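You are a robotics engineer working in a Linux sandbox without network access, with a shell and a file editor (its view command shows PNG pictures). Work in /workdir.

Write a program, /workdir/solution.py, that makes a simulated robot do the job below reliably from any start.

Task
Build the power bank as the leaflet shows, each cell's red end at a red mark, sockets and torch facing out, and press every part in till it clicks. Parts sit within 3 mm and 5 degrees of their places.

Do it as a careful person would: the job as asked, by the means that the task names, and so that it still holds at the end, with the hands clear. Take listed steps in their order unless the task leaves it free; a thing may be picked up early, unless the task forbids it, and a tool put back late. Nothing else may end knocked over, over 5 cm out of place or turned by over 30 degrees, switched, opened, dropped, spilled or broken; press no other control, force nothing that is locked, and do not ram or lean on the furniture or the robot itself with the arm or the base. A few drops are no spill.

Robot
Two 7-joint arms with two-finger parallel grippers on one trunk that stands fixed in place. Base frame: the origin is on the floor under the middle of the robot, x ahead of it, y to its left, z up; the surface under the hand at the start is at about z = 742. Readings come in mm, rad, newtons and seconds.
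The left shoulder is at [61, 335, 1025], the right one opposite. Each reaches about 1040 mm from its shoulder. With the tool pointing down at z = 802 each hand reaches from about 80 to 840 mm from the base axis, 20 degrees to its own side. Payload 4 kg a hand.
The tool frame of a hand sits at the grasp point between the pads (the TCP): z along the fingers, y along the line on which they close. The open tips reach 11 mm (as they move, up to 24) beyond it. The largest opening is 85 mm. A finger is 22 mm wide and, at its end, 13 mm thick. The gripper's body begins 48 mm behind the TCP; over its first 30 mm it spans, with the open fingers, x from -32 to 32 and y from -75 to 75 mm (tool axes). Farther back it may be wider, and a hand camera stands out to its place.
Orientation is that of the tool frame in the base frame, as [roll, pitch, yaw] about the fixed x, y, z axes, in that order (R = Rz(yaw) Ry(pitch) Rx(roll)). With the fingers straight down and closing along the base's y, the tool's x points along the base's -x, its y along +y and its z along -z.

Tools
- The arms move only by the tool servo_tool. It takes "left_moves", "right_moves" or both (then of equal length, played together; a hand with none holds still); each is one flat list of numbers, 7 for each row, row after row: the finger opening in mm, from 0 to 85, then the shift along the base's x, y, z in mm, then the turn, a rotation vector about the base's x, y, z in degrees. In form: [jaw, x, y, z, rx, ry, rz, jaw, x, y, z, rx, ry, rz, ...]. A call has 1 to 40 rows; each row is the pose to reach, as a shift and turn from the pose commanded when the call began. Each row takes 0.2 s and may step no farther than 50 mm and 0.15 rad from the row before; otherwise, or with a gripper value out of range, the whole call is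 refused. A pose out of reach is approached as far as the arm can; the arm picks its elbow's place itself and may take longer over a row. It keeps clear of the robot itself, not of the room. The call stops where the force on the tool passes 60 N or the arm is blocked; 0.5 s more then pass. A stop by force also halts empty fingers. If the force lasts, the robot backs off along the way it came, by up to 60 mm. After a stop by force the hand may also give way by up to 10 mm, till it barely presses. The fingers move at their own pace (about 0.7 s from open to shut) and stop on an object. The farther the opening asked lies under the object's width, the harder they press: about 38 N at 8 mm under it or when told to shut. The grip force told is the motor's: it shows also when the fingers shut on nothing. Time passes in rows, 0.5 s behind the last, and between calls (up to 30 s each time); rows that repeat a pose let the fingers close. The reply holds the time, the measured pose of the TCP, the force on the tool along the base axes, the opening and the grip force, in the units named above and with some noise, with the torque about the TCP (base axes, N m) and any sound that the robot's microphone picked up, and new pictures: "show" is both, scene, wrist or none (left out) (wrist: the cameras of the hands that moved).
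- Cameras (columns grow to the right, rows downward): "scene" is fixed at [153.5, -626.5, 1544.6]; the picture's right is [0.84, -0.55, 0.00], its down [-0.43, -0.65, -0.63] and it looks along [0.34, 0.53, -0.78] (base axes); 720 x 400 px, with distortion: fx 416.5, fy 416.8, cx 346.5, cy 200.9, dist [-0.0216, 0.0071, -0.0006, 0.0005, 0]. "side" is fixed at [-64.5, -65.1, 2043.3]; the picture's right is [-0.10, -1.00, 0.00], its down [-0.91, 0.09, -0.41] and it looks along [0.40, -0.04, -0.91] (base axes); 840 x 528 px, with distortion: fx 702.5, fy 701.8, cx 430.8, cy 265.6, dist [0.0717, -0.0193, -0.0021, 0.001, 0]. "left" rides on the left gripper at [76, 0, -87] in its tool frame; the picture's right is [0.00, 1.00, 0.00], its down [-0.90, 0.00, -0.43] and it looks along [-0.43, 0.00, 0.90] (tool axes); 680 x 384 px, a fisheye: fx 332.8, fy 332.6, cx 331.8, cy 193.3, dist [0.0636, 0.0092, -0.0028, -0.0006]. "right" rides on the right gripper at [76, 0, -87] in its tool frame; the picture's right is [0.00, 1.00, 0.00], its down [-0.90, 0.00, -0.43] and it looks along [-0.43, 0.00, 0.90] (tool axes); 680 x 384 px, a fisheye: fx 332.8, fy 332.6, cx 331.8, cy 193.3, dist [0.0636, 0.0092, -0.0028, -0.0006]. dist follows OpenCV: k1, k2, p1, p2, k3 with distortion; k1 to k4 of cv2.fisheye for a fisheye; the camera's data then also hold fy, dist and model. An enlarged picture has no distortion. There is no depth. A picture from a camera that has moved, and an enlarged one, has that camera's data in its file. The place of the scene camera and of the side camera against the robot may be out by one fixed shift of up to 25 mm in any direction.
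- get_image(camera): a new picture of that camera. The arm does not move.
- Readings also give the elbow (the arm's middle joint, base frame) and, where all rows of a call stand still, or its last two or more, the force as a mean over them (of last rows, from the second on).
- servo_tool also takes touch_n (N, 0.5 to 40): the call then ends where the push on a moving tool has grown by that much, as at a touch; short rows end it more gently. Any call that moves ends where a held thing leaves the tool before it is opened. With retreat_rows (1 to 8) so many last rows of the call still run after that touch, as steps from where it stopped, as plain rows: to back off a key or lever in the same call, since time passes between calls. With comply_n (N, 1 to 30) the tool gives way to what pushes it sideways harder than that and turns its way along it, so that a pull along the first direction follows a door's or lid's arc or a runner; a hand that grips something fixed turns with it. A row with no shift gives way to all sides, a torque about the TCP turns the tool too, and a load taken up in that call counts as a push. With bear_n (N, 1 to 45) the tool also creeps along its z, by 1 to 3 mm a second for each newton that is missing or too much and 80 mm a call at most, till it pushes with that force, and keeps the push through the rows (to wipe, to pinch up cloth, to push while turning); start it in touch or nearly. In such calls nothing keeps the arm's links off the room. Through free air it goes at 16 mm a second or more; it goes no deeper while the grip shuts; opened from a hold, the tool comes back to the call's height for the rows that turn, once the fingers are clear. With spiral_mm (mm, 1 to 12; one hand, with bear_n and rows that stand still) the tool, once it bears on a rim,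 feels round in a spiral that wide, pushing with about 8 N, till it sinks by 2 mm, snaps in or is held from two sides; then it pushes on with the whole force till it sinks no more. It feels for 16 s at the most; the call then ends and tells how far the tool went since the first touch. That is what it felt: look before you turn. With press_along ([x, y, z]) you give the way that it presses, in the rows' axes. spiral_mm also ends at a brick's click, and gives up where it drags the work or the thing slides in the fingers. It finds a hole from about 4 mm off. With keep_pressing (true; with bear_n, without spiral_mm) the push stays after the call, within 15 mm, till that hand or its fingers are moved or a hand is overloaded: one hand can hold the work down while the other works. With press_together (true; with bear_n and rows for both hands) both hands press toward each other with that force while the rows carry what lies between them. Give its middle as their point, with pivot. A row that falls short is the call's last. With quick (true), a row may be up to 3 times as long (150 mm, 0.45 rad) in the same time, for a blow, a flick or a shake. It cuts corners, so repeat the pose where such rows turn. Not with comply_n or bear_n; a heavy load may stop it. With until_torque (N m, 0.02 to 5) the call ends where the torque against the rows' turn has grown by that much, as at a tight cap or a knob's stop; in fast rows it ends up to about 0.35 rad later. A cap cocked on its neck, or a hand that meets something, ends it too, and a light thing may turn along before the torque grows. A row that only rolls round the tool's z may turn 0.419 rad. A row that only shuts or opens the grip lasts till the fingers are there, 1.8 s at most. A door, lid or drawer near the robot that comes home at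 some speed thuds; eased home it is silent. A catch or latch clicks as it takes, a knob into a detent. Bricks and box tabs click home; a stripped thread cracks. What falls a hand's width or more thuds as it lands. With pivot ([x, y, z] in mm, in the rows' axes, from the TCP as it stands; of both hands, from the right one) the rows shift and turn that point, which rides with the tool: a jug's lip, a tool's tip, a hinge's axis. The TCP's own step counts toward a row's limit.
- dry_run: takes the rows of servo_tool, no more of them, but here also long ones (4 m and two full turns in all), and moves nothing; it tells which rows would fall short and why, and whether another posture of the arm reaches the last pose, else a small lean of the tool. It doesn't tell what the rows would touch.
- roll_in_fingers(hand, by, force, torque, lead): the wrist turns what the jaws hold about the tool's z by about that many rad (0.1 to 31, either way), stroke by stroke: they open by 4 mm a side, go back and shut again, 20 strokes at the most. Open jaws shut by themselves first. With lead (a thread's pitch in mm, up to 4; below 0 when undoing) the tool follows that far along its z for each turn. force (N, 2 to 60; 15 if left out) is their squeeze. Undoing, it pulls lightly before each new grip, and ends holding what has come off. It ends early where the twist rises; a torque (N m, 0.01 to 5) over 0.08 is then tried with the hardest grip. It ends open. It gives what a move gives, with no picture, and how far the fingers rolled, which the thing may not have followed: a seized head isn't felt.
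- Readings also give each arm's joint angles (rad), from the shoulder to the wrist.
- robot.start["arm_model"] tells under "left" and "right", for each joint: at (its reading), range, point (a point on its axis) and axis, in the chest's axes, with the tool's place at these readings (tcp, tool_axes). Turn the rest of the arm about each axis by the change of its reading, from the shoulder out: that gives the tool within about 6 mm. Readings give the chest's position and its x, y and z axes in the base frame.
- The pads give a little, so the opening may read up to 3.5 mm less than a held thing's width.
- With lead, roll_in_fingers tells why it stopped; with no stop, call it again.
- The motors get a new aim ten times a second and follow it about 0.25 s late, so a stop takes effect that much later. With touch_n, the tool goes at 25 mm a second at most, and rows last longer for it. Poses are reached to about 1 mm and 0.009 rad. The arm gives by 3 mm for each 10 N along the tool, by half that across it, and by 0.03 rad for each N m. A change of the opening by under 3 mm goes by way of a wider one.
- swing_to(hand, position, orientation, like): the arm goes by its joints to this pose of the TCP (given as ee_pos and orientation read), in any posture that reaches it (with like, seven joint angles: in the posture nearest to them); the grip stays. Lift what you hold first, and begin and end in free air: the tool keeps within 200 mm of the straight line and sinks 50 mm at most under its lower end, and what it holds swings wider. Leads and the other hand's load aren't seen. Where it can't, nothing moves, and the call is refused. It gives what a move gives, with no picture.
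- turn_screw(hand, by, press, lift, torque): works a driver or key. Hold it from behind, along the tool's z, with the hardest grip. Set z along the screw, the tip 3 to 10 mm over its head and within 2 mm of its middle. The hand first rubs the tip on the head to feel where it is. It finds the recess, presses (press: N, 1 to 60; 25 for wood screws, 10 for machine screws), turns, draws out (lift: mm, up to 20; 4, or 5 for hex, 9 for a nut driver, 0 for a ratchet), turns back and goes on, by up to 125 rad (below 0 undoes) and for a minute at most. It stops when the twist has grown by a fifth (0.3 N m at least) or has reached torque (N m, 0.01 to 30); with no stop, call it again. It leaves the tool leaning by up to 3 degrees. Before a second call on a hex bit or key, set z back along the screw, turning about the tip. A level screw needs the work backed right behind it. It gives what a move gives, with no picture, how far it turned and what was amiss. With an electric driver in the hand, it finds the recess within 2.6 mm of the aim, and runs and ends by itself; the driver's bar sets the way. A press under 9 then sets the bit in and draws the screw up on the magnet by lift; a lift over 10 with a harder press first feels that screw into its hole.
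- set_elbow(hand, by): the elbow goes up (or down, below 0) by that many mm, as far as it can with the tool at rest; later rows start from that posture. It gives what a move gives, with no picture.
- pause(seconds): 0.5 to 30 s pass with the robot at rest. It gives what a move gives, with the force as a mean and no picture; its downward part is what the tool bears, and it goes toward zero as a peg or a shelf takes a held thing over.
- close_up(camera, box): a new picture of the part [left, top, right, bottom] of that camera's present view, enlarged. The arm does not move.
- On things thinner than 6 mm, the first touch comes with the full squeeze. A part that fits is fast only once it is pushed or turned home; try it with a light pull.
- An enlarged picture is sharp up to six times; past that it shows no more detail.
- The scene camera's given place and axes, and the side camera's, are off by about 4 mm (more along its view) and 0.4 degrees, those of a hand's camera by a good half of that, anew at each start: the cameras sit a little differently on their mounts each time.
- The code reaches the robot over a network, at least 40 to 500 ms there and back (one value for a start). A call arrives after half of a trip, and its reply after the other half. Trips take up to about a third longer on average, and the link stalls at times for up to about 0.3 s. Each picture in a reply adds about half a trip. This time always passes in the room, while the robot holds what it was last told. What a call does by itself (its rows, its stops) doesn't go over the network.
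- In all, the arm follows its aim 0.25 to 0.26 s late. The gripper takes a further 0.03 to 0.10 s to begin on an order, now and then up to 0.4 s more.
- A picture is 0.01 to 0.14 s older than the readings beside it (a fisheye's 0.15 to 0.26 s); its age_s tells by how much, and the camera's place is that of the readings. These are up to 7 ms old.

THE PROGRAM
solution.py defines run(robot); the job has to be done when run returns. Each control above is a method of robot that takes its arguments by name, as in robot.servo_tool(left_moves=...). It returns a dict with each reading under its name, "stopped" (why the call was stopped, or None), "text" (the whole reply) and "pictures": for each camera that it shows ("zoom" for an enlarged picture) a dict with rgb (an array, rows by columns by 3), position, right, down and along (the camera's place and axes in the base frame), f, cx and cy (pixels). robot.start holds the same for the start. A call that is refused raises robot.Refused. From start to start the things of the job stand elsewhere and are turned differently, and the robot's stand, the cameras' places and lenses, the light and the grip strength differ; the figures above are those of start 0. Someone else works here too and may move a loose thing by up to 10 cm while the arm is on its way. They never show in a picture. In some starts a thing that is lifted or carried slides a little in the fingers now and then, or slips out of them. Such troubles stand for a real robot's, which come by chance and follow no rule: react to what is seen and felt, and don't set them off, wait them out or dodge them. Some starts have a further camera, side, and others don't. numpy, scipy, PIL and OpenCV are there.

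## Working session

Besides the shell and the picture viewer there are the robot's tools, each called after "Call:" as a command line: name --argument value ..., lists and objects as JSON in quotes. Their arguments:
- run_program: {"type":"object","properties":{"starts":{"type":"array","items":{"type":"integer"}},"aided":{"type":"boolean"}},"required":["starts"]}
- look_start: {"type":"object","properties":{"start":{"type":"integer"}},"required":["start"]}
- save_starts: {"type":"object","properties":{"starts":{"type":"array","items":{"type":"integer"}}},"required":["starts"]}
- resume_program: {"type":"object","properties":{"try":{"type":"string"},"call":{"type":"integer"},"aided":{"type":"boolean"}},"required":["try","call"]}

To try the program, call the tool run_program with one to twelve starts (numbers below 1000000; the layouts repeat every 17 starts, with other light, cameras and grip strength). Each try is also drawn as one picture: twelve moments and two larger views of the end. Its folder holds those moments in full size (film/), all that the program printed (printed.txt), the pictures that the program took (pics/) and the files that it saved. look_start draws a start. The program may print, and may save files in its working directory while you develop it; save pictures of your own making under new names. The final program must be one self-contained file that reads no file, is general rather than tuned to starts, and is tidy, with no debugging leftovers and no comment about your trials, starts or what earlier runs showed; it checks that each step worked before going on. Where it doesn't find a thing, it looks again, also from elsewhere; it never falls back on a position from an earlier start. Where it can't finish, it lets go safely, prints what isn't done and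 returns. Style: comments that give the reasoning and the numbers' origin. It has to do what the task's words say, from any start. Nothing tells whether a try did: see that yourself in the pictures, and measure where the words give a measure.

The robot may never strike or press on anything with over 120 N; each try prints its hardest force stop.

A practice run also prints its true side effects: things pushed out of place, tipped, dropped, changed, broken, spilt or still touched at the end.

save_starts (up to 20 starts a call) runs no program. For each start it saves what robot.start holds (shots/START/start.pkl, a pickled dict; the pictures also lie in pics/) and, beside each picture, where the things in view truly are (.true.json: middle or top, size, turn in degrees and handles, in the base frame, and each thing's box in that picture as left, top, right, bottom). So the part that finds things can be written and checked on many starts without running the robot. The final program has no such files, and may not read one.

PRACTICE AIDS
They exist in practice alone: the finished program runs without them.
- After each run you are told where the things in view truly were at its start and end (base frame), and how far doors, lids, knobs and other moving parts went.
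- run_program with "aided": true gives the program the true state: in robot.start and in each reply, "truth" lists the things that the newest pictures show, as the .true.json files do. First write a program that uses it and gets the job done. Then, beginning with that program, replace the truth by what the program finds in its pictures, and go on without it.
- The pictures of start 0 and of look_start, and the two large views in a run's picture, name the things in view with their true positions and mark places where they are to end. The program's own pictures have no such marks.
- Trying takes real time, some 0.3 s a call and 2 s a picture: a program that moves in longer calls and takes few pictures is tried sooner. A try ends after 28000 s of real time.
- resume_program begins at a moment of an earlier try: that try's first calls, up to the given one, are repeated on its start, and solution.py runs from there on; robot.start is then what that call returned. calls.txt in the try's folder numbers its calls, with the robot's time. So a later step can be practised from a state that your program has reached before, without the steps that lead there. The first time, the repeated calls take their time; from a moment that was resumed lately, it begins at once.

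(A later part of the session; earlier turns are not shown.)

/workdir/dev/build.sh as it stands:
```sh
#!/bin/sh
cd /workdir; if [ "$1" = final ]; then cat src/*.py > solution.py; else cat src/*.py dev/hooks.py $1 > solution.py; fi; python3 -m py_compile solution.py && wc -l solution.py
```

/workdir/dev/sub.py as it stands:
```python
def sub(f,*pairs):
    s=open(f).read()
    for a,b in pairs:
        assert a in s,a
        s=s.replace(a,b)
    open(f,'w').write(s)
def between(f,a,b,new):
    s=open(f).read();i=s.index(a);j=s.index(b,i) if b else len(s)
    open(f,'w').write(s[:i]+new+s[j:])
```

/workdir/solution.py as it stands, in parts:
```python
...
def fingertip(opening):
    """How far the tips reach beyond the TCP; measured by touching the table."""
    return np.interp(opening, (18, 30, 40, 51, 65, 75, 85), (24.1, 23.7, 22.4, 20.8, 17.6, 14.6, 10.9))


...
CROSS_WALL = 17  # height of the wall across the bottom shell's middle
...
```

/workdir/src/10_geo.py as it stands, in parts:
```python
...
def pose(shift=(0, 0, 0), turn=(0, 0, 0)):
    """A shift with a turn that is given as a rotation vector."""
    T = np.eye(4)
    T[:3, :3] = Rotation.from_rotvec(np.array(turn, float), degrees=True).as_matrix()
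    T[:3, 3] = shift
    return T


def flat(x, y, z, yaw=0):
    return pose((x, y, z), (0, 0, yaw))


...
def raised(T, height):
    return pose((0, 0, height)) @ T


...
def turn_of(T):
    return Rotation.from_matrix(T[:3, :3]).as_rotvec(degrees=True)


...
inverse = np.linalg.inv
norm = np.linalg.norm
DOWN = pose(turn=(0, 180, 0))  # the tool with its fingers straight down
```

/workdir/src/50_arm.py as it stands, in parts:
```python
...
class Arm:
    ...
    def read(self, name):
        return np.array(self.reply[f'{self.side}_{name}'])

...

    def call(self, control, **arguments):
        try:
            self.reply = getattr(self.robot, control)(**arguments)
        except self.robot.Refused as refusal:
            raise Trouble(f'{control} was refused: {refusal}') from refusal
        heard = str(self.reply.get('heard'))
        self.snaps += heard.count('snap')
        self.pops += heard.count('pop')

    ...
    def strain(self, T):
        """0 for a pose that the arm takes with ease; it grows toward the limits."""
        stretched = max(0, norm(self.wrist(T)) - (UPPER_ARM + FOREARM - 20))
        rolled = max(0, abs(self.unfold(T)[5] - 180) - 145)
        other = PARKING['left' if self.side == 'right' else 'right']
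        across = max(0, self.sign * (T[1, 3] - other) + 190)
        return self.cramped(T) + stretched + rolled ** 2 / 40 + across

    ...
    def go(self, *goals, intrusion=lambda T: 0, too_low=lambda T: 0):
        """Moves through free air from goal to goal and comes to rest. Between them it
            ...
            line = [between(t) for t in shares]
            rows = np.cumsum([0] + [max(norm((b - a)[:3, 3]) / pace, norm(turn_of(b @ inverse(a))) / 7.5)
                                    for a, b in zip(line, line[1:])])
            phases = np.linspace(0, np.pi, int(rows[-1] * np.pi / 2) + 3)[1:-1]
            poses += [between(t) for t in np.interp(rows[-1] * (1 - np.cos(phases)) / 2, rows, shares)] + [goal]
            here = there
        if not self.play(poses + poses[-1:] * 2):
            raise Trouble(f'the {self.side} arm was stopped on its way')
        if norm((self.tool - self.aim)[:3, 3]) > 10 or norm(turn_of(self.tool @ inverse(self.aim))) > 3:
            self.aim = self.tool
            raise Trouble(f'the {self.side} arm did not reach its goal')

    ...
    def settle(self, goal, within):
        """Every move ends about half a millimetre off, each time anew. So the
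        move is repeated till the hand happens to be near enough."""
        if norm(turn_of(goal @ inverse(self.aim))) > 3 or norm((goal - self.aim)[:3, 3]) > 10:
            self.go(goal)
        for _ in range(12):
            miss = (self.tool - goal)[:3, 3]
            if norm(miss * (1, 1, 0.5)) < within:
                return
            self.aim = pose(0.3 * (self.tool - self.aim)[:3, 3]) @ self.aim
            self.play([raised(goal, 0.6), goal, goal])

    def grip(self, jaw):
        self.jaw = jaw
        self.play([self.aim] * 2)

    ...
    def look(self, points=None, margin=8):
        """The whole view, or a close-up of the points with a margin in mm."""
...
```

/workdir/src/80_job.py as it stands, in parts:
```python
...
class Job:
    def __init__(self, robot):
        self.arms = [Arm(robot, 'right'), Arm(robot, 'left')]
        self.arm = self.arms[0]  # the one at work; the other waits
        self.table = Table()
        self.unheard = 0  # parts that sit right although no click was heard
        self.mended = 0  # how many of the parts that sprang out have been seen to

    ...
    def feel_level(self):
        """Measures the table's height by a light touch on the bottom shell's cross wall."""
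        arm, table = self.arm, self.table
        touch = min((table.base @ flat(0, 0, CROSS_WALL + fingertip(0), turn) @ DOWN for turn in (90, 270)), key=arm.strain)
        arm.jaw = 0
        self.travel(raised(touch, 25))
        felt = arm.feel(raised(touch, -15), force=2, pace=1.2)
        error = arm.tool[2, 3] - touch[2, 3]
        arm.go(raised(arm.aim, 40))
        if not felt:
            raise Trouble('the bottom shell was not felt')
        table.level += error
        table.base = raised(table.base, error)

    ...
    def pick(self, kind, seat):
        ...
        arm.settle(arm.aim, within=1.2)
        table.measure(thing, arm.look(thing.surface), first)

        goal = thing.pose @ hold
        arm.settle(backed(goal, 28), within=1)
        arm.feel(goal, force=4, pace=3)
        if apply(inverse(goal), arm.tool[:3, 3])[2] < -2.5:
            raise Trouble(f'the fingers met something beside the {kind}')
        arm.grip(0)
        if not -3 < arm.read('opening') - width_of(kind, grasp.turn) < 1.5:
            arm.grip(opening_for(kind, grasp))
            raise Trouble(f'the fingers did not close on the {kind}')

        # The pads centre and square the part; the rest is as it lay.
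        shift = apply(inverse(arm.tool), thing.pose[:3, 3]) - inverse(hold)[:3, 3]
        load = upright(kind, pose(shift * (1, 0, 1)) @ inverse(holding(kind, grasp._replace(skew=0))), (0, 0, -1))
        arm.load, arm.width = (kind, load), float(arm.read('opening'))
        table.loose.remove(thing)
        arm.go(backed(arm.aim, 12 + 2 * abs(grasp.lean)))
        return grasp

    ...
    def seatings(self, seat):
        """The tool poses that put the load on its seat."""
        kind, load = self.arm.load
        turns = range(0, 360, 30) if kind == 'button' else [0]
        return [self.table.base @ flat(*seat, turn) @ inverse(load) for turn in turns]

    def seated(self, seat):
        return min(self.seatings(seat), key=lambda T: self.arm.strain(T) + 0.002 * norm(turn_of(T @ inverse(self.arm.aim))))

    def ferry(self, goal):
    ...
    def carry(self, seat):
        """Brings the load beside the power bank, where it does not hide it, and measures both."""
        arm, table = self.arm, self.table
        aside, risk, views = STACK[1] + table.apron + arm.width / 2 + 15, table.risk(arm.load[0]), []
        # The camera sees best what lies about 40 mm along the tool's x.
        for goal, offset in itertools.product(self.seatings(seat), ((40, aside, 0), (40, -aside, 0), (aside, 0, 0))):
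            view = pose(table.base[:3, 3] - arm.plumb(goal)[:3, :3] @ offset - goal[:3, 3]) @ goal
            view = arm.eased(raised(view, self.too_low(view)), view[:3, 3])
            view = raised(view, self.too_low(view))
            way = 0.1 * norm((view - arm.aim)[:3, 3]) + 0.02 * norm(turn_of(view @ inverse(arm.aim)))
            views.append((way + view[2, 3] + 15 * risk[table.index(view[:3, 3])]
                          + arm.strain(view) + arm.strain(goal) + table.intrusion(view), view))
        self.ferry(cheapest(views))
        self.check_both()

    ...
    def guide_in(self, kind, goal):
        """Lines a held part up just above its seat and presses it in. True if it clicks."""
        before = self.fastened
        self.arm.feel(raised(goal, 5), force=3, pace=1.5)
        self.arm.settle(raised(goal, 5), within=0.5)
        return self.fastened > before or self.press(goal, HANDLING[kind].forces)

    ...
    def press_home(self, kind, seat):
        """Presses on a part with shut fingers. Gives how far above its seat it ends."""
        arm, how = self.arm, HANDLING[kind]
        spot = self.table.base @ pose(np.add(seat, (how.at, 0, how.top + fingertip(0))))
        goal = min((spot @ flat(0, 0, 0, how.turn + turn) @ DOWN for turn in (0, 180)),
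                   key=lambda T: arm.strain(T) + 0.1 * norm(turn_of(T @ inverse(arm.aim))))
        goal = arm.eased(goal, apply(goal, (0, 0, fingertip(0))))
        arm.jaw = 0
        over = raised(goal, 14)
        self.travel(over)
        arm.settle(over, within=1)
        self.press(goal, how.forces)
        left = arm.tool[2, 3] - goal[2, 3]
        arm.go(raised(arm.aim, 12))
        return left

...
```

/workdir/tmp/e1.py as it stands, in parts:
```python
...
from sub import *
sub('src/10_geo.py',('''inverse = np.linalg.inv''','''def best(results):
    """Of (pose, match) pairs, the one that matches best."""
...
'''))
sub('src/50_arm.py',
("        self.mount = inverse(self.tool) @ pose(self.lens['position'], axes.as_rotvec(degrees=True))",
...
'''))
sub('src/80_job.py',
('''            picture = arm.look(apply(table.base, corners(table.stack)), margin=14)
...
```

```bash
cd /workdir && python3 - <<'E'
import sys;sys.path[:0]=['dev']
from sub import *
s=open('src/10_geo.py').read()
open('src/10_geo.py','w').write('''"""Builds the power bank in the order of its leaflet.

Each part is known by a small model of coloured boxes and cylinders. The hand
cameras find these models on the table and then measure them by their edges,
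to a few tenths of a millimetre. One arm works at a time: it grips a part,
measures it in the fingers beside the power bank, sets it on its seat and
presses it in. The microphone keeps count of the clicks. Whatever goes wrong
raises Trouble, and the step is begun anew from a fresh look.
"""
'''+s)
sub('src/80_job.py',('''        touch = min((table.base @ flat(0, 0, CROSS_WALL + fingertip(0), turn) @ DOWN for turn in (90, 270)), key=arm.strain)
''','''        spot = table.base @ pose((0, 0, CROSS_WALL + fingertip(0)))
        touch = min((spot @ flat(0, 0, 0, turn) @ DOWN for turn in (90, 270)), key=arm.strain)
'''),
('''        return min(self.seatings(seat), key=lambda T: self.arm.strain(T) + 0.002 * norm(turn_of(T @ inverse(self.arm.aim))))
''','''        arm = self.arm
        return min(self.seatings(seat), key=lambda T: arm.strain(T) + 0.002 * arm.turn_to(T))
'''),
("key=lambda T: arm.strain(T) + 0.1 * norm(turn_of(T @ inverse(arm.aim))))","key=lambda T: arm.strain(T) + 0.1 * arm.turn_to(T))"),
("0.02 * norm(turn_of(view @ inverse(arm.aim)))","0.02 * arm.turn_to(view)"),
('''        arm.grip(0)
        if self.fastened <= before:
            arm.go(raised(goal, 15))
            self.guide_in(kind, goal)
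        arm.grip(opening)
        arm.go(over)
''','''        try:
            arm.grip(0)
            if self.fastened <= before:
                arm.go(raised(goal, 15))
                self.guide_in(kind, goal)
        finally:
            arm.grip(opening)  # the power bank must not go along with the hand
        arm.go(over)
'''))
sub('src/50_arm.py',('''    def call(self, control''','''    def turn_to(self, T):
        """The angle between the commanded pose and that one."""
        return norm(turn_of(T @ inverse(self.aim)))

    def call(self, control'''),
("if norm(turn_of(goal @ inverse(self.aim))) > 3 or","if self.turn_to(goal) > 3 or"),
("> 10 or norm(turn_of(self.tool @ inverse(self.aim))) > 3:","> 10 or self.turn_to(self.tool) > 3:"))
E
dev/build.sh; awk 'length>120{print FILENAME":"FNR": "length}' src/*.py; python3 -m pyflakes solution.py 2>&1 | head
```

```text
1720 solution.py
python3.13: No module named pyflakes
```

Call:
run_program --starts '[195,196,197,198,199,200,201,202,203,204,205,206]'

```text
start 195: the program ran to its end; ended at 1395 s after 717 calls; force stops 0; side effects: none; picture: runs/027_start195/film.png
truly, at the start (base frame, mm): blue bottom shell middle [260.0, 44.0, 751.0], turned -100.0 degrees; green cell middle [234.0, 424.0, 749.0], turned 72.0 degrees; green cell middle [313.0, 302.0, 755.0], turned 85.0 degrees; green cell middle [381.0, 421.0, 749.0], turned -7.0 degrees; green cell middle [546.0, 409.0, 750.0], turned 54.0 degrees; grey cell deck middle [396.0, 50.0, 756.0], turned -97.0 degrees; green cell middle [255.0, 217.0, 755.0], turned -95.0 degrees; green cell middle [305.0, 212.0, 755.0], turned -95.0 degrees; green cell middle [356.0, 240.0, 757.0], turned 122.0 degrees; green cell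 middle [536.0, 226.0, 751.0], turned -125.0 degrees; white board deck middle [520.0, 76.0, 751.0], turned -94.0 degrees; green charger board middle [264.0, -115.0, 747.0], turned -30.0 degrees; black socket block middle [276.0, -218.0, 747.0], turned -81.0 degrees; yellow torch middle [432.0, -73.0, 748.0], turned -120.0 degrees; charge display middle [385.0, -149.0, 747.0], turned 162.0 degrees; blue top shell middle [507.0, -146.0, 752.0], turned -91.0 degrees
truly, at the end (base frame, mm): blue bottom shell middle [252.0, 49.0, 751.0], turned -98.0 degrees; green cell middle [236.0, 16.0, 776.0], turned -98.0 degrees; green cell middle [236.0, 16.0, 754.0], turned -98.0 degrees; green cell middle [258.0, 13.0, 754.0], turned -98.0 degrees; green cell middle [258.0, 13.0, 776.0], turned -99.0 degrees; grey cell deck middle [252.0, 49.0, 768.0], turned -98.0 degrees; green cell middle [269.0, 83.0, 776.0], turned -98.0 degrees; green cell middle [247.0, 86.0, 754.0], turned -98.0 degrees; green cell middle [269.0, 83.0, 754.0], turned -98.0 degrees; green cell middle [247.0, 86.0, 776.0], turned -98.0 degrees; white board deck middle [252.0, 49.0, 786.0], turned -98.0 degrees; green charger board middle [252.0, 49.0, 794.0], turned -98.0 degrees; black socket block middle [261.0, 108.0, 794.0], turned -99.0 degrees; yellow torch middle [244.0, -10.0, 795.0], turned -97.0 degrees; charge display middle [250.0, 32.0, 799.0], turned -98.0 degrees; blue top shell middle [252.0, 49.0, 799.0], turned -99.0 degrees
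The power bank is built.

start 196: the program ran to its end; ended at 1398 s after 712 calls; force stops 0; side effects: none; picture: runs/027_start196/film.png
truly, at the start (base frame, mm): blue bottom shell middle [356.0, -22.0, 751.0], turned -72.0 degrees; green cell middle [291.0, 313.0, 755.0], turned 94.0 degrees; green cell middle [344.0, 273.0, 757.0], turned 61.0 degrees; green cell middle [416.0, 284.0, 755.0], turned 93.0 degrees; green cell middle [590.0, 232.0, 751.0], turned 169.0 degrees; grey cell deck middle [554.0, -102.0, 756.0], turned -155.0 degrees; green cell middle [282.0, 107.0, 751.0], turned -166.0 degrees; green cell middle [371.0, 191.0, 755.0], turned -87.0 degrees; green cell middle [421.0, 194.0, 755.0], turned -87.0 degrees; green cell middle [438.0, 69.0, 751.0], turned 80.0 degrees; white board deck middle [586.0, 66.0, 751.0], turned -62.0 degrees; green charger board middle [346.0, -395.0, 745.0], turned -18.0 degrees; black socket block middle [563.0, -217.0, 747.0], turned -172.0 degrees; yellow torch middle [373.0, -215.0, 748.0], turned -5.0 degrees; charge display middle [457.0, -6.0, 747.0], turned 145.0 degrees; blue top shell middle [536.0, -335.0, 752.0], turned -150.0 degrees
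truly, at the end (base frame, mm): blue bottom shell middle [350.0, -27.0, 751.0], turned -72.0 degrees; green cell middle [350.0, -65.0, 776.0], turned -73.0 degrees; green cell middle [329.0, 3.0, 776.0], turned -72.0 degrees; green cell middle [350.0, 10.0, 776.0], turned -73.0 degrees; green cell middle [372.0, -58.0, 776.0], turned -72.0 degrees; grey cell deck middle [350.0, -27.0, 768.0], turned -72.0 degrees; green cell middle [372.0, -58.0, 754.0], turned -73.0 degrees; green cell middle [350.0, 10.0, 754.0], turned -72.0 degrees; green cell middle [329.0, 3.0, 754.0], turned -72.0 degrees; green cell middle [350.0, -65.0, 754.0], turned -73.0 degrees; white board deck middle [350.0, -27.0, 786.0], turned -72.0 degrees; green charger board middle [350.0, -27.0, 794.0], turned -73.0 degrees; black socket block middle [332.0, 29.0, 794.0], turned -72.0 degrees; yellow torch middle [368.0, -85.0, 795.0], turned -74.0 degrees; charge display middle [356.0, -45.0, 799.0], turned -73.0 degrees; blue top shell middle [350.0, -27.0, 799.0], turned -72.0 degrees
Again, as the cell is not where it was
The power bank is built.

start 197: the program ran to its end; ended at 1861 s after 939 calls; force stops 0; side effects: none; picture: runs/027_start197/film.png
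truly, at the start (base frame, mm): blue bottom shell middle [326.0, 0.0, 751.0], turned -94.0 degrees; green cell middle [228.0, 314.0, 751.0], turned 91.0 degrees; green cell middle [330.0, 260.0, 755.0], turned 90.0 degrees; green cell middle [402.0, 286.0, 755.0], turned 84.0 degrees; green cell middle [491.0, 230.0, 751.0], turned -39.0 degrees; grey cell deck middle [407.0, 3.0, 756.0], turned -89.0 degrees; green cell middle [241.0, 18.0, 751.0], turned -10.0 degrees; green cell middle [305.0, 96.0, 751.0], turned 155.0 degrees; green cell middle [380.0, 170.0, 755.0], turned -90.0 degrees; green cell middle [430.0, 170.0, 755.0], turned 90.0 degrees; white board deck middle [538.0, 49.0, 751.0], turned -91.0 degrees; green charger board middle [315.0, -257.0, 747.0], turned 138.0 degrees; black socket block middle [462.0, -392.0, 745.0], turned 125.0 degrees; yellow torch middle [299.0, -144.0, 748.0], turned 17.0 degrees; charge display middle [299.0, -342.0, 747.0], turned -137.0 degrees; blue top shell middle [512.0, -184.0, 752.0], turned -102.0 degrees
truly, at the end (base frame, mm): blue bottom shell middle [318.0, 0.0, 751.0], turned -94.0 degrees; green cell middle [304.0, -35.0, 776.0], turned -94.0 degrees; green cell middle [304.0, -35.0, 754.0], turned -94.0 degrees; green cell middle [309.0, 36.0, 776.0], turned -94.0 degrees; green cell middle [326.0, -36.0, 754.0], turned -93.0 degrees; grey cell deck middle [318.0, 0.0, 768.0], turned -94.0 degrees; green cell middle [309.0, 36.0, 754.0], turned -95.0 degrees; green cell middle [331.0, 34.0, 776.0], turned -93.0 degrees; green cell middle [331.0, 34.0, 754.0], turned -94.0 degrees; green cell middle [326.0, -36.0, 776.0], turned -93.0 degrees; white board deck middle [318.0, 0.0, 786.0], turned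 -94.0 degrees; green charger board middle [318.0, 0.0, 794.0], turned -94.0 degrees; black socket block middle [322.0, 59.0, 794.0], turned -94.0 degrees; yellow torch middle [313.0, -60.0, 795.0], turned -94.0 degrees; charge display middle [316.0, -18.0, 799.0], turned -94.0 degrees; blue top shell middle [318.0, 0.0, 799.0], turned -94.0 degrees
Again, as the part slipped out of the fingers
Again, as the socket block is not where it was
Again, as the fingers did not close on the socket block
Again, as the socket block is not where it was
Again, as the socket block is not where it was
The power bank is built.

start 198: the program ran to its end; ended at 1371 s after 771 calls; force stops 0; side effects: none; picture: runs/027_start198/film.png
truly, at the start (base frame, mm): blue bottom shell middle [392.0, 18.0, 751.0], turned 159.0 degrees; green cell middle [354.0, 315.0, 755.0], turned -15.0 degrees; green cell middle [428.0, 267.0, 755.0], turned 87.0 degrees; green cell middle [496.0, 274.0, 757.0], turned 120.0 degrees; green cell middle [625.0, 149.0, 751.0], turned -154.0 degrees; grey cell deck middle [510.0, -10.0, 756.0], turned -90.0 degrees; green cell middle [343.0, 163.0, 755.0], turned -133.0 degrees; green cell middle [415.0, 188.0, 758.0], turned -110.0 degrees; green cell middle [474.0, 175.0, 755.0], turned -93.0 degrees; green cell middle [585.0, 123.0, 751.0], turned 110.0 degrees; white board deck middle [620.0, -117.0, 751.0], turned 96.0 degrees; green charger board middle [370.0, -116.0, 747.0], turned -90.0 degrees; black socket block middle [656.0, 49.0, 747.0], turned 63.0 degrees; yellow torch middle [376.0, -287.0, 748.0], turned 86.0 degrees; charge display middle [353.0, -427.0, 745.0], turned -68.0 degrees; blue top shell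 middle [458.0, -283.0, 752.0], turned 68.0 degrees
truly, at the end (base frame, mm): blue bottom shell middle [397.0, 27.0, 751.0], turned 159.0 degrees; green cell middle [360.0, 29.0, 776.0], turned 160.0 degrees; green cell middle [368.0, 50.0, 754.0], turned 160.0 degrees; green cell middle [434.0, 25.0, 776.0], turned 160.0 degrees; green cell middle [426.0, 5.0, 776.0], turned 159.0 degrees; grey cell deck middle [397.0, 27.0, 768.0], turned 160.0 degrees; green cell middle [434.0, 25.0, 754.0], turned 159.0 degrees; green cell middle [426.0, 5.0, 754.0], turned 160.0 degrees; green cell middle [360.0, 29.0, 754.0], turned 160.0 degrees; green cell middle [368.0, 50.0, 776.0], turned 160.0 degrees; white board deck middle [397.0, 27.0, 786.0], turned 159.0 degrees; green charger board middle [397.0, 27.0, 794.0], turned 159.0 degrees; black socket block middle [452.0, 7.0, 794.0], turned 159.0 degrees; yellow torch middle [341.0, 48.0, 795.0], turned 159.0 degrees; charge display middle [380.0, 34.0, 799.0], turned 159.0 degrees; blue top shell middle [397.0, 27.0, 799.0], turned 160.0 degrees
Again, as the cell has not clicked in
The power bank is built.

start 199: the program ran to its end; ended at 1371 s after 749 calls; force stops 0; side effects: none; picture: runs/027_start199/film.png
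truly, at the start (base frame, mm): blue bottom shell middle [406.0, 22.0, 751.0], turned -75.0 degrees; green cell middle [397.0, 347.0, 755.0], turned 96.0 degrees; green cell middle [424.0, 363.0, 755.0], turned 85.0 degrees; green cell middle [473.0, 358.0, 755.0], turned 84.0 degrees; green cell middle [603.0, 252.0, 751.0], turned -88.0 degrees; grey cell deck middle [518.0, 72.0, 756.0], turned -98.0 degrees; green cell middle [375.0, 140.0, 751.0], turned -18.0 degrees; green cell middle [437.0, 230.0, 755.0], turned 78.0 degrees; green cell middle [465.0, 269.0, 755.0], turned -96.0 degrees; green cell middle [587.0, 215.0, 751.0], turned 108.0 degrees; white board deck middle [634.0, 81.0, 751.0], turned -104.0 degrees; green charger board middle [562.0, -312.0, 747.0], turned -64.0 degrees; black socket block middle [443.0, -111.0, 747.0], turned 173.0 degrees; yellow torch middle [373.0, -184.0, 748.0], turned -64.0 degrees; charge display middle [389.0, -233.0, 747.0], turned -10.0 degrees; blue top shell middle [591.0, -179.0, 752.0], turned -54.0 degrees
truly, at the end (base frame, mm): blue bottom shell middle [403.0, 19.0, 751.0], turned -74.0 degrees; green cell middle [402.0, -18.0, 776.0], turned -74.0 degrees; green cell middle [424.0, -12.0, 776.0], turned -74.0 degrees; green cell middle [404.0, 56.0, 754.0], turned -74.0 degrees; green cell middle [383.0, 50.0, 776.0], turned -73.0 degrees; grey cell deck middle [403.0, 19.0, 768.0], turned -74.0 degrees; green cell middle [383.0, 50.0, 754.0], turned -74.0 degrees; green cell middle [403.0, -18.0, 754.0], turned -73.0 degrees; green cell middle [424.0, -12.0, 754.0], turned -74.0 degrees; green cell middle [404.0, 56.0, 776.0], turned -74.0 degrees; white board deck middle [403.0, 19.0, 786.0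], turned -73.0 degrees; green charger board middle [403.0, 19.0, 794.0], turned -74.0 degrees; black socket block middle [386.0, 75.0, 794.0], turned -74.0 degrees; yellow torch middle [420.0, -39.0, 795.0], turned -74.0 degrees; charge display middle [408.0, 1.0, 799.0], turned -74.0 degrees; blue top shell middle [403.0, 19.0, 799.0], turned -73.0 degrees
Again, as the cell is not where it was
Again, as the cell is not where it was
The power bank is built.

start 200: the program ran to its end; ended at 324 s after 147 calls; force stops 0; side effects: none; picture: runs/027_start200/film.png
truly, at the start (base frame, mm): blue bottom shell middle [324.0, -35.0, 751.0], turned 10.0 degrees; green cell middle [347.0, 275.0, 755.0], turned -85.0 degrees; green cell middle [397.0, 279.0, 755.0], turned 95.0 degrees; green cell middle [458.0, 284.0, 758.0], turned 26.0 degrees; green cell middle [606.0, 149.0, 751.0], turned -104.0 degrees; grey cell deck middle [445.0, -17.0, 756.0], turned -89.0 degrees; green cell middle [291.0, 186.0, 751.0], turned 90.0 degrees; green cell middle [384.0, 156.0, 755.0], turned 95.0 degrees; green cell middle [501.0, 215.0, 758.0], turned -16.0 degrees; green cell middle [513.0, 98.0, 751.0], turned 155.0 degrees; white board deck middle [595.0, 12.0, 751.0], turned -91.0 degrees; green charger board middle [482.0, -245.0, 747.0], turned 178.0 degrees; black socket block middle [371.0, -319.0, 747.0], turned -137.0 degrees; yellow torch middle [317.0, -138.0, 748.0], turned 55.0 degrees; charge display middle [383.0, -372.0, 746.0], turned 136.0 degrees; blue top shell middle [541.0, -163.0, 752.0], turned -172.0 degrees
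truly, at the end (base frame, mm): blue bottom shell middle [324.0, -35.0, 751.0], turned 10.0 degrees; green cell middle [347.0, 275.0, 755.0], turned -85.0 degrees; green cell middle [397.0, 279.0, 755.0], turned 95.0 degrees; green cell middle [458.0, 284.0, 758.0], turned 26.0 degrees; green cell middle [606.0, 149.0, 751.0], turned -104.0 degrees; grey cell deck middle [445.0, -17.0, 756.0], turned -89.0 degrees; green cell middle [291.0, 186.0, 751.0], turned 90.0 degrees; green cell middle [384.0, 156.0, 755.0], turned 95.0 degrees; green cell middle [501.0, 215.0, 758.0], turned -16.0 degrees; green cell middle [513.0, 98.0, 751.0], turned 155.0 degrees; white board deck middle [595.0, 12.0, 751.0], turned -91.0 degrees; green charger board middle [482.0, -245.0, 747.0], turned 178.0 degrees; black socket block middle [371.0, -319.0, 747.0], turned -137.0 degrees; yellow torch middle [317.0, -138.0, 748.0], turned 55.0 degrees; charge display middle [383.0, -372.0, 746.0], turned 136.0 degrees; blue top shell middle [541.0, -163.0, 752.0], turned -172.0 degrees
Again, as the views of the bottom shell disagree
Again, as the views of the bottom shell disagree
Again, as the views of the bottom shell disagree
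Again, as the views of the bottom shell disagree
Again, as the views of the bottom shell disagree
Stopped, as the left camera could not be calibrated. Not put in: cell, cell, cell, cell, grey deck, cell, cell, cell, cell, white deck, board, socket block, torch, display, top shell, button

start 201: the program ran to its end; ended at 1606 s after 883 calls; force stops 0; side effects: none; picture: runs/027_start201/film.png
truly, at the start (base frame, mm): blue bottom shell middle [397.0, -96.0, 751.0], turned -95.0 degrees; green cell middle [334.0, 234.0, 753.0], turned 164.0 degrees; green cell middle [466.0, 323.0, 749.0], turned 6.0 degrees; green cell middle [480.0, 210.0, 755.0], turned 90.0 degrees; green cell middle [552.0, 265.0, 754.0], turned -136.0 degrees; grey cell deck middle [664.0, 135.0, 756.0], turned -104.0 degrees; green cell middle [346.0, 134.0, 754.0], turned 57.0 degrees; green cell middle [430.0, 120.0, 755.0], turned -90.0 degrees; green cell middle [480.0, 120.0, 755.0], turned -90.0 degrees; green cell middle [597.0, 59.0, 751.0], turned 52.0 degrees; white board deck middle [635.0, -67.0, 751.0], turned -88.0 degrees; green charger board middle [597.0, -392.0, 747.0], turned 156.0 degrees; black socket block middle [439.0, 11.0, 747.0], turned -64.0 degrees; yellow torch middle [558.0, -122.0, 748.0], turned 170.0 degrees; charge display middle [553.0, -322.0, 747.0], turned 20.0 degrees; blue top shell middle [417.0, -268.0, 752.0], turned 177.0 degrees
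truly, at the end (base frame, mm): blue bottom shell middle [391.0, -96.0, 751.0], turned -94.0 degrees; green cell middle [400.0, -132.0, 776.0], turned -94.0 degrees; green cell middle [377.0, -131.0, 776.0], turned -93.0 degrees; green cell middle [400.0, -132.0, 754.0], turned -93.0 degrees; green cell middle [404.0, -61.0, 776.0], turned -93.0 degrees; grey cell deck middle [391.0, -96.0, 768.0], turned -94.0 degrees; green cell middle [382.0, -60.0, 754.0], turned -93.0 degrees; green cell middle [404.0, -61.0, 754.0], turned -94.0 degrees; green cell middle [382.0, -60.0, 776.0], turned -93.0 degrees; green cell middle [377.0, -131.0, 754.0], turned -93.0 degrees; white board deck middle [391.0, -96.0, 786.0], turned -94.0 degrees; green charger board middle [391.0, -96.0, 794.0], turned -94.0 degrees; black socket block middle [394.0, -37.0, 794.0], turned -94.0 degrees; yellow torch middle [387.0, -156.0, 795.0], turned -94.0 degrees; charge display middle [390.0, -114.0, 799.0], turned -93.0 degrees; blue top shell middle [391.0, -96.0, 799.0], turned -94.0 degrees
Again, as the part slipped out of the fingers
Again, as the part slipped out of the fingers
Again, as the part slipped out of the fingers
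Again, as the part slipped out of the fingers
The power bank is built.

start 202: the program ran to its end; ended at 1382 s after 785 calls; force stops 0; side effects: none; picture: runs/027_start202/film.png
truly, at the start (base frame, mm): blue bottom shell middle [440.0, 8.0, 751.0], turned 91.0 degrees; green cell middle [304.0, 270.0, 756.0], turned -142.0 degrees; green cell middle [377.0, 277.0, 755.0], turned 95.0 degrees; green cell middle [426.0, 281.0, 755.0], turned 95.0 degrees; green cell middle [476.0, 286.0, 755.0], turned -85.0 degrees; grey cell deck middle [566.0, -36.0, 756.0], turned 0.0 degrees; green cell middle [296.0, 44.0, 751.0], turned -14.0 degrees; green cell middle [385.0, 187.0, 755.0], turned -85.0 degrees; green cell middle [434.0, 192.0, 755.0], turned -85.0 degrees; green cell middle [499.0, 139.0, 754.0], turned -79.0 degrees; white board deck middle [572.0, 109.0, 751.0], turned -101.0 degrees; green charger board middle [308.0, -130.0, 747.0], turned -120.0 degrees; black socket block middle [367.0, -40.0, 747.0], turned 102.0 degrees; yellow torch middle [475.0, -179.0, 748.0], turned 171.0 degrees; charge display middle [312.0, -226.0, 747.0], turned 158.0 degrees; blue top shell middle [439.0, -328.0, 752.0], turned -150.0 degrees
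truly, at the end (base frame, mm): blue bottom shell middle [462.0, -67.0, 751.0], turned 91.0 degrees; green cell middle [450.0, -32.0, 776.0], turned 90.0 degrees; green cell middle [451.0, -103.0, 776.0], turned 90.0 degrees; green cell middle [473.0, -103.0, 776.0], turned 91.0 degrees; green cell middle [472.0, -32.0, 776.0], turned 91.0 degrees; grey cell deck middle [462.0, -67.0, 768.0], turned 91.0 degrees; green cell middle [473.0, -103.0, 754.0], turned 91.0 degrees; green cell middle [450.0, -32.0, 754.0], turned 91.0 degrees; green cell middle [472.0, -32.0, 754.0], turned 91.0 degrees; green cell middle [451.0, -103.0, 754.0], turned 90.0 degrees; white board deck middle [462.0, -67.0, 786.0], turned 91.0 degrees; green charger board middle [462.0, -67.0, 794.0], turned 91.0 degrees; black socket block middle [462.0, -126.0, 794.0], turned 91.0 degrees; yellow torch middle [461.0, -7.0, 795.0], turned 91.0 degrees; charge display middle [461.0, -49.0, 799.0], turned 91.0 degrees; blue top shell middle [462.0, -67.0, 799.0], turned 90.0 degrees
Again, as the views of the bottom shell disagree
The power bank is built.

start 203: the program ran to its end; ended at 1484 s after 822 calls; force stops 0; side effects: none; picture: runs/027_start203/film.png
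truly, at the start (base frame, mm): blue bottom shell middle [482.0, -27.0, 751.0], turned 5.0 degrees; green cell middle [332.0, 207.0, 751.0], turned -102.0 degrees; green cell middle [430.0, 210.0, 755.0], turned 90.0 degrees; green cell middle [480.0, 210.0, 755.0], turned 90.0 degrees; green cell middle [572.0, 167.0, 754.0], turned 152.0 degrees; grey cell deck middle [625.0, -311.0, 756.0], turned 91.0 degrees; green cell middle [399.0, 83.0, 755.0], turned 179.0 degrees; green cell middle [468.0, 32.0, 751.0], turned -5.0 degrees; green cell middle [480.0, 120.0, 755.0], turned -90.0 degrees; green cell middle [564.0, 116.0, 755.0], turned -172.0 degrees; white board deck middle [613.0, -29.0, 751.0], turned -101.0 degrees; green charger board middle [354.0, -5.0, 747.0], turned 66.0 degrees; black socket block middle [386.0, -439.0, 745.0], turned -2.0 degrees; yellow torch middle [428.0, -316.0, 748.0], turned 110.0 degrees; charge display middle [456.0, -112.0, 747.0], turned 102.0 degrees; blue top shell middle [531.0, -319.0, 752.0], turned -99.0 degrees
truly, at the end (base frame, mm): blue bottom shell middle [482.0, -37.0, 751.0], turned 5.0 degrees; green cell middle [516.0, -23.0, 754.0], turned 6.0 degrees; green cell middle [446.0, -30.0, 776.0], turned 5.0 degrees; green cell middle [448.0, -52.0, 776.0], turned 6.0 degrees; green cell middle [518.0, -45.0, 776.0], turned 5.0 degrees; grey cell deck middle [482.0, -37.0, 768.0], turned 5.0 degrees; green cell middle [448.0, -52.0, 754.0], turned 5.0 degrees; green cell middle [518.0, -45.0, 754.0], turned 5.0 degrees; green cell middle [446.0, -30.0, 754.0], turned 5.0 degrees; green cell middle [516.0, -23.0, 776.0], turned 6.0 degrees; white board deck middle [482.0, -37.0, 786.0], turned 5.0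 degrees; green charger board middle [482.0, -37.0, 794.0], turned 5.0 degrees; black socket block middle [423.0, -43.0, 794.0], turned 5.0 degrees; yellow torch middle [542.0, -32.0, 795.0], turned 6.0 degrees; charge display middle [500.0, -36.0, 799.0], turned 6.0 degrees; blue top shell middle [482.0, -37.0, 799.0], turned 5.0 degrees
Again, as the fingers met something beside the socket block
Again, as the socket block is not where it was
Again, as the part slipped out of the fingers
The power bank is built.

start 204: the program ran to its end; ended at 1365 s after 773 calls; force stops 0; side effects: none; picture: runs/027_start204/film.png
truly, at the start (base frame, mm): blue bottom shell middle [385.0, -175.0, 751.0], turned -150.0 degrees; green cell middle [398.0, 325.0, 749.0], turned -3.0 degrees; green cell middle [467.0, 191.0, 755.0], turned 77.0 degrees; green cell middle [522.0, 180.0, 758.0], turned 148.0 degrees; green cell middle [629.0, 131.0, 751.0], turned -113.0 degrees; grey cell deck middle [510.0, -110.0, 756.0], turned -90.0 degrees; green cell middle [365.0, 139.0, 757.0], turned -28.0 degrees; green cell middle [424.0, 111.0, 755.0], turned -103.0 degrees; green cell middle [473.0, 100.0, 755.0], turned -103.0 degrees; green cell middle [521.0, 89.0, 755.0], turned 77.0 degrees; white board deck middle [596.0, -121.0, 751.0], turned -89.0 degrees; green charger board middle [392.0, -451.0, 747.0], turned -134.0 degrees; black socket block middle [482.0, -447.0, 747.0], turned 51.0 degrees; yellow torch middle [503.0, -214.0, 748.0], turned -10.0 degrees; charge display middle [338.0, -269.0, 747.0], turned -103.0 degrees; blue top shell middle [494.0, -336.0, 752.0], turned 158.0 degrees
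truly, at the end (base frame, mm): blue bottom shell middle [378.0, -169.0, 751.0], turned -150.0 degrees; green cell middle [403.0, -141.0, 776.0], turned -150.0 degrees; green cell middle [342.0, -177.0, 776.0], turned -149.0 degrees; green cell middle [414.0, -161.0, 776.0], turned -149.0 degrees; green cell middle [353.0, -197.0, 776.0], turned -149.0 degrees; grey cell deck middle [378.0, -169.0, 768.0], turned -150.0 degrees; green cell middle [414.0, -161.0, 754.0], turned -150.0 degrees; green cell middle [342.0, -177.0, 754.0], turned -149.0 degrees; green cell middle [403.0, -141.0, 754.0], turned -150.0 degrees; green cell middle [353.0, -197.0, 754.0], turned -149.0 degrees; white board deck middle [378.0, -169.0, 786.0], turned -150.0 degrees; green charger board middle [378.0, -169.0, 794.0], turned -150.0 degrees; black socket block middle [429.0, -139.0, 794.0], turned -149.0 degrees; yellow torch middle [326.0, -199.0, 795.0], turned -150.0 degrees; charge display middle [363.0, -178.0, 799.0], turned -151.0 degrees; blue top shell middle [378.0, -169.0, 799.0], turned -149.0 degrees
Again, as the cell is not where it was
The power bank is built.

start 205: the program ran to its end; ended at 1496 s after 775 calls; force stops 0; side effects: none; picture: runs/027_start205/film.png
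truly, at the start (base frame, mm): blue bottom shell middle [339.0, -65.0, 751.0], turned -90.0 degrees; green cell middle [301.0, 210.0, 755.0], turned 1.0 degrees; green cell middle [327.0, 355.0, 749.0], turned 20.0 degrees; green cell middle [463.0, 221.0, 758.0], turned -129.0 degrees; green cell middle [566.0, 197.0, 751.0], turned -43.0 degrees; grey cell deck middle [452.0, -62.0, 756.0], turned -88.0 degrees; green cell middle [309.0, 50.0, 751.0], turned -11.0 degrees; green cell middle [380.0, 120.0, 755.0], turned -90.0 degrees; green cell middle [437.0, 92.0, 757.0], turned 69.0 degrees; green cell middle [579.0, 109.0, 751.0], turned 5.0 degrees; white board deck middle [558.0, 3.0, 751.0], turned 88.0 degrees; green charger board middle [414.0, -253.0, 747.0], turned 138.0 degrees; black socket block middle [564.0, -348.0, 747.0], turned 161.0 degrees; yellow torch middle [533.0, -133.0, 748.0], turned -99.0 degrees; charge display middle [320.0, -192.0, 747.0], turned -83.0 degrees; blue top shell middle [455.0, -400.0, 752.0], turned -130.0 degrees
truly, at the end (base frame, mm): blue bottom shell middle [331.0, -68.0, 751.0], turned -88.0 degrees; green cell middle [344.0, -103.0, 776.0], turned -87.0 degrees; green cell middle [341.0, -32.0, 776.0], turned -89.0 degrees; green cell middle [319.0, -33.0, 776.0], turned -88.0 degrees; green cell middle [341.0, -32.0, 754.0], turned -89.0 degrees; grey cell deck middle [331.0, -68.0, 768.0], turned -88.0 degrees; green cell middle [321.0, -104.0, 754.0], turned -88.0 degrees; green cell middle [319.0, -33.0, 754.0], turned -88.0 degrees; green cell middle [344.0, -103.0, 754.0], turned -88.0 degrees; green cell middle [321.0, -104.0, 776.0], turned -88.0 degrees; white board deck middle [331.0, -68.0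, 786.0], turned -88.0 degrees; green charger board middle [331.0, -68.0, 794.0], turned -89.0 degrees; black socket block middle [330.0, -9.0, 794.0], turned -88.0 degrees; yellow torch middle [333.0, -128.0, 795.0], turned -88.0 degrees; charge display middle [332.0, -86.0, 799.0], turned -88.0 degrees; blue top shell middle [331.0, -68.0, 799.0], turned -88.0 degrees
The power bank is built.

start 206: the program ran to its end; ended at 1357 s after 771 calls; force stops 0; side effects: none; picture: runs/027_start206/film.png
truly, at the start (base frame, mm): blue bottom shell middle [347.0, -56.0, 751.0], turned 88.0 degrees; green cell middle [373.0, 185.0, 755.0], turned -89.0 degrees; green cell middle [423.0, 186.0, 755.0], turned 91.0 degrees; green cell middle [350.0, 319.0, 749.0], turned 129.0 degrees; green cell middle [529.0, 245.0, 754.0], turned 47.0 degrees; grey cell deck middle [466.0, -86.0, 756.0], turned 90.0 degrees; green cell middle [375.0, 95.0, 755.0], turned -89.0 degrees; green cell middle [425.0, 96.0, 755.0], turned -89.0 degrees; green cell middle [514.0, 11.0, 751.0], turned 22.0 degrees; green cell middle [640.0, 169.0, 751.0], turned -24.0 degrees; white board deck middle [603.0, 28.0, 751.0], turned -91.0 degrees; green charger board middle [600.0, -198.0, 747.0], turned 47.0 degrees; black socket block middle [404.0, -75.0, 747.0], turned 15.0 degrees; yellow torch middle [467.0, -200.0, 748.0], turned 99.0 degrees; charge display middle [364.0, -299.0, 747.0], turned -122.0 degrees; blue top shell middle [514.0, -299.0, 752.0], turned 14.0 degrees
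truly, at the end (base frame, mm): blue bottom shell middle [358.0, -60.0, 751.0], turned 87.0 degrees; green cell middle [348.0, -24.0, 754.0], turned 88.0 degrees; green cell middle [367.0, -96.0, 776.0], turned 87.0 degrees; green cell middle [371.0, -25.0, 776.0], turned 88.0 degrees; green cell middle [345.0, -94.0, 776.0], turned 88.0 degrees; grey cell deck middle [358.0, -60.0, 768.0], turned 87.0 degrees; green cell middle [367.0, -96.0, 754.0], turned 87.0 degrees; green cell middle [345.0, -94.0, 754.0], turned 87.0 degrees; green cell middle [371.0, -25.0, 754.0], turned 88.0 degrees; green cell middle [349.0, -24.0, 776.0], turned 88.0 degrees; white board deck middle [358.0, -60.0, 786.0], turned 87.0 degrees; green charger board middle [358.0, -60.0, 794.0], turned 87.0 degrees; black socket block middle [355.0, -118.0, 794.0], turned 88.0 degrees; yellow torch middle [361.0, 0.0, 795.0], turned 87.0 degrees; charge display middle [359.0, -42.0, 799.0], turned 87.0 degrees; blue top shell middle [358.0, -60.0, 799.0], turned 87.0 degrees
Again, as the cell is not where it was
The power bank is built.
```

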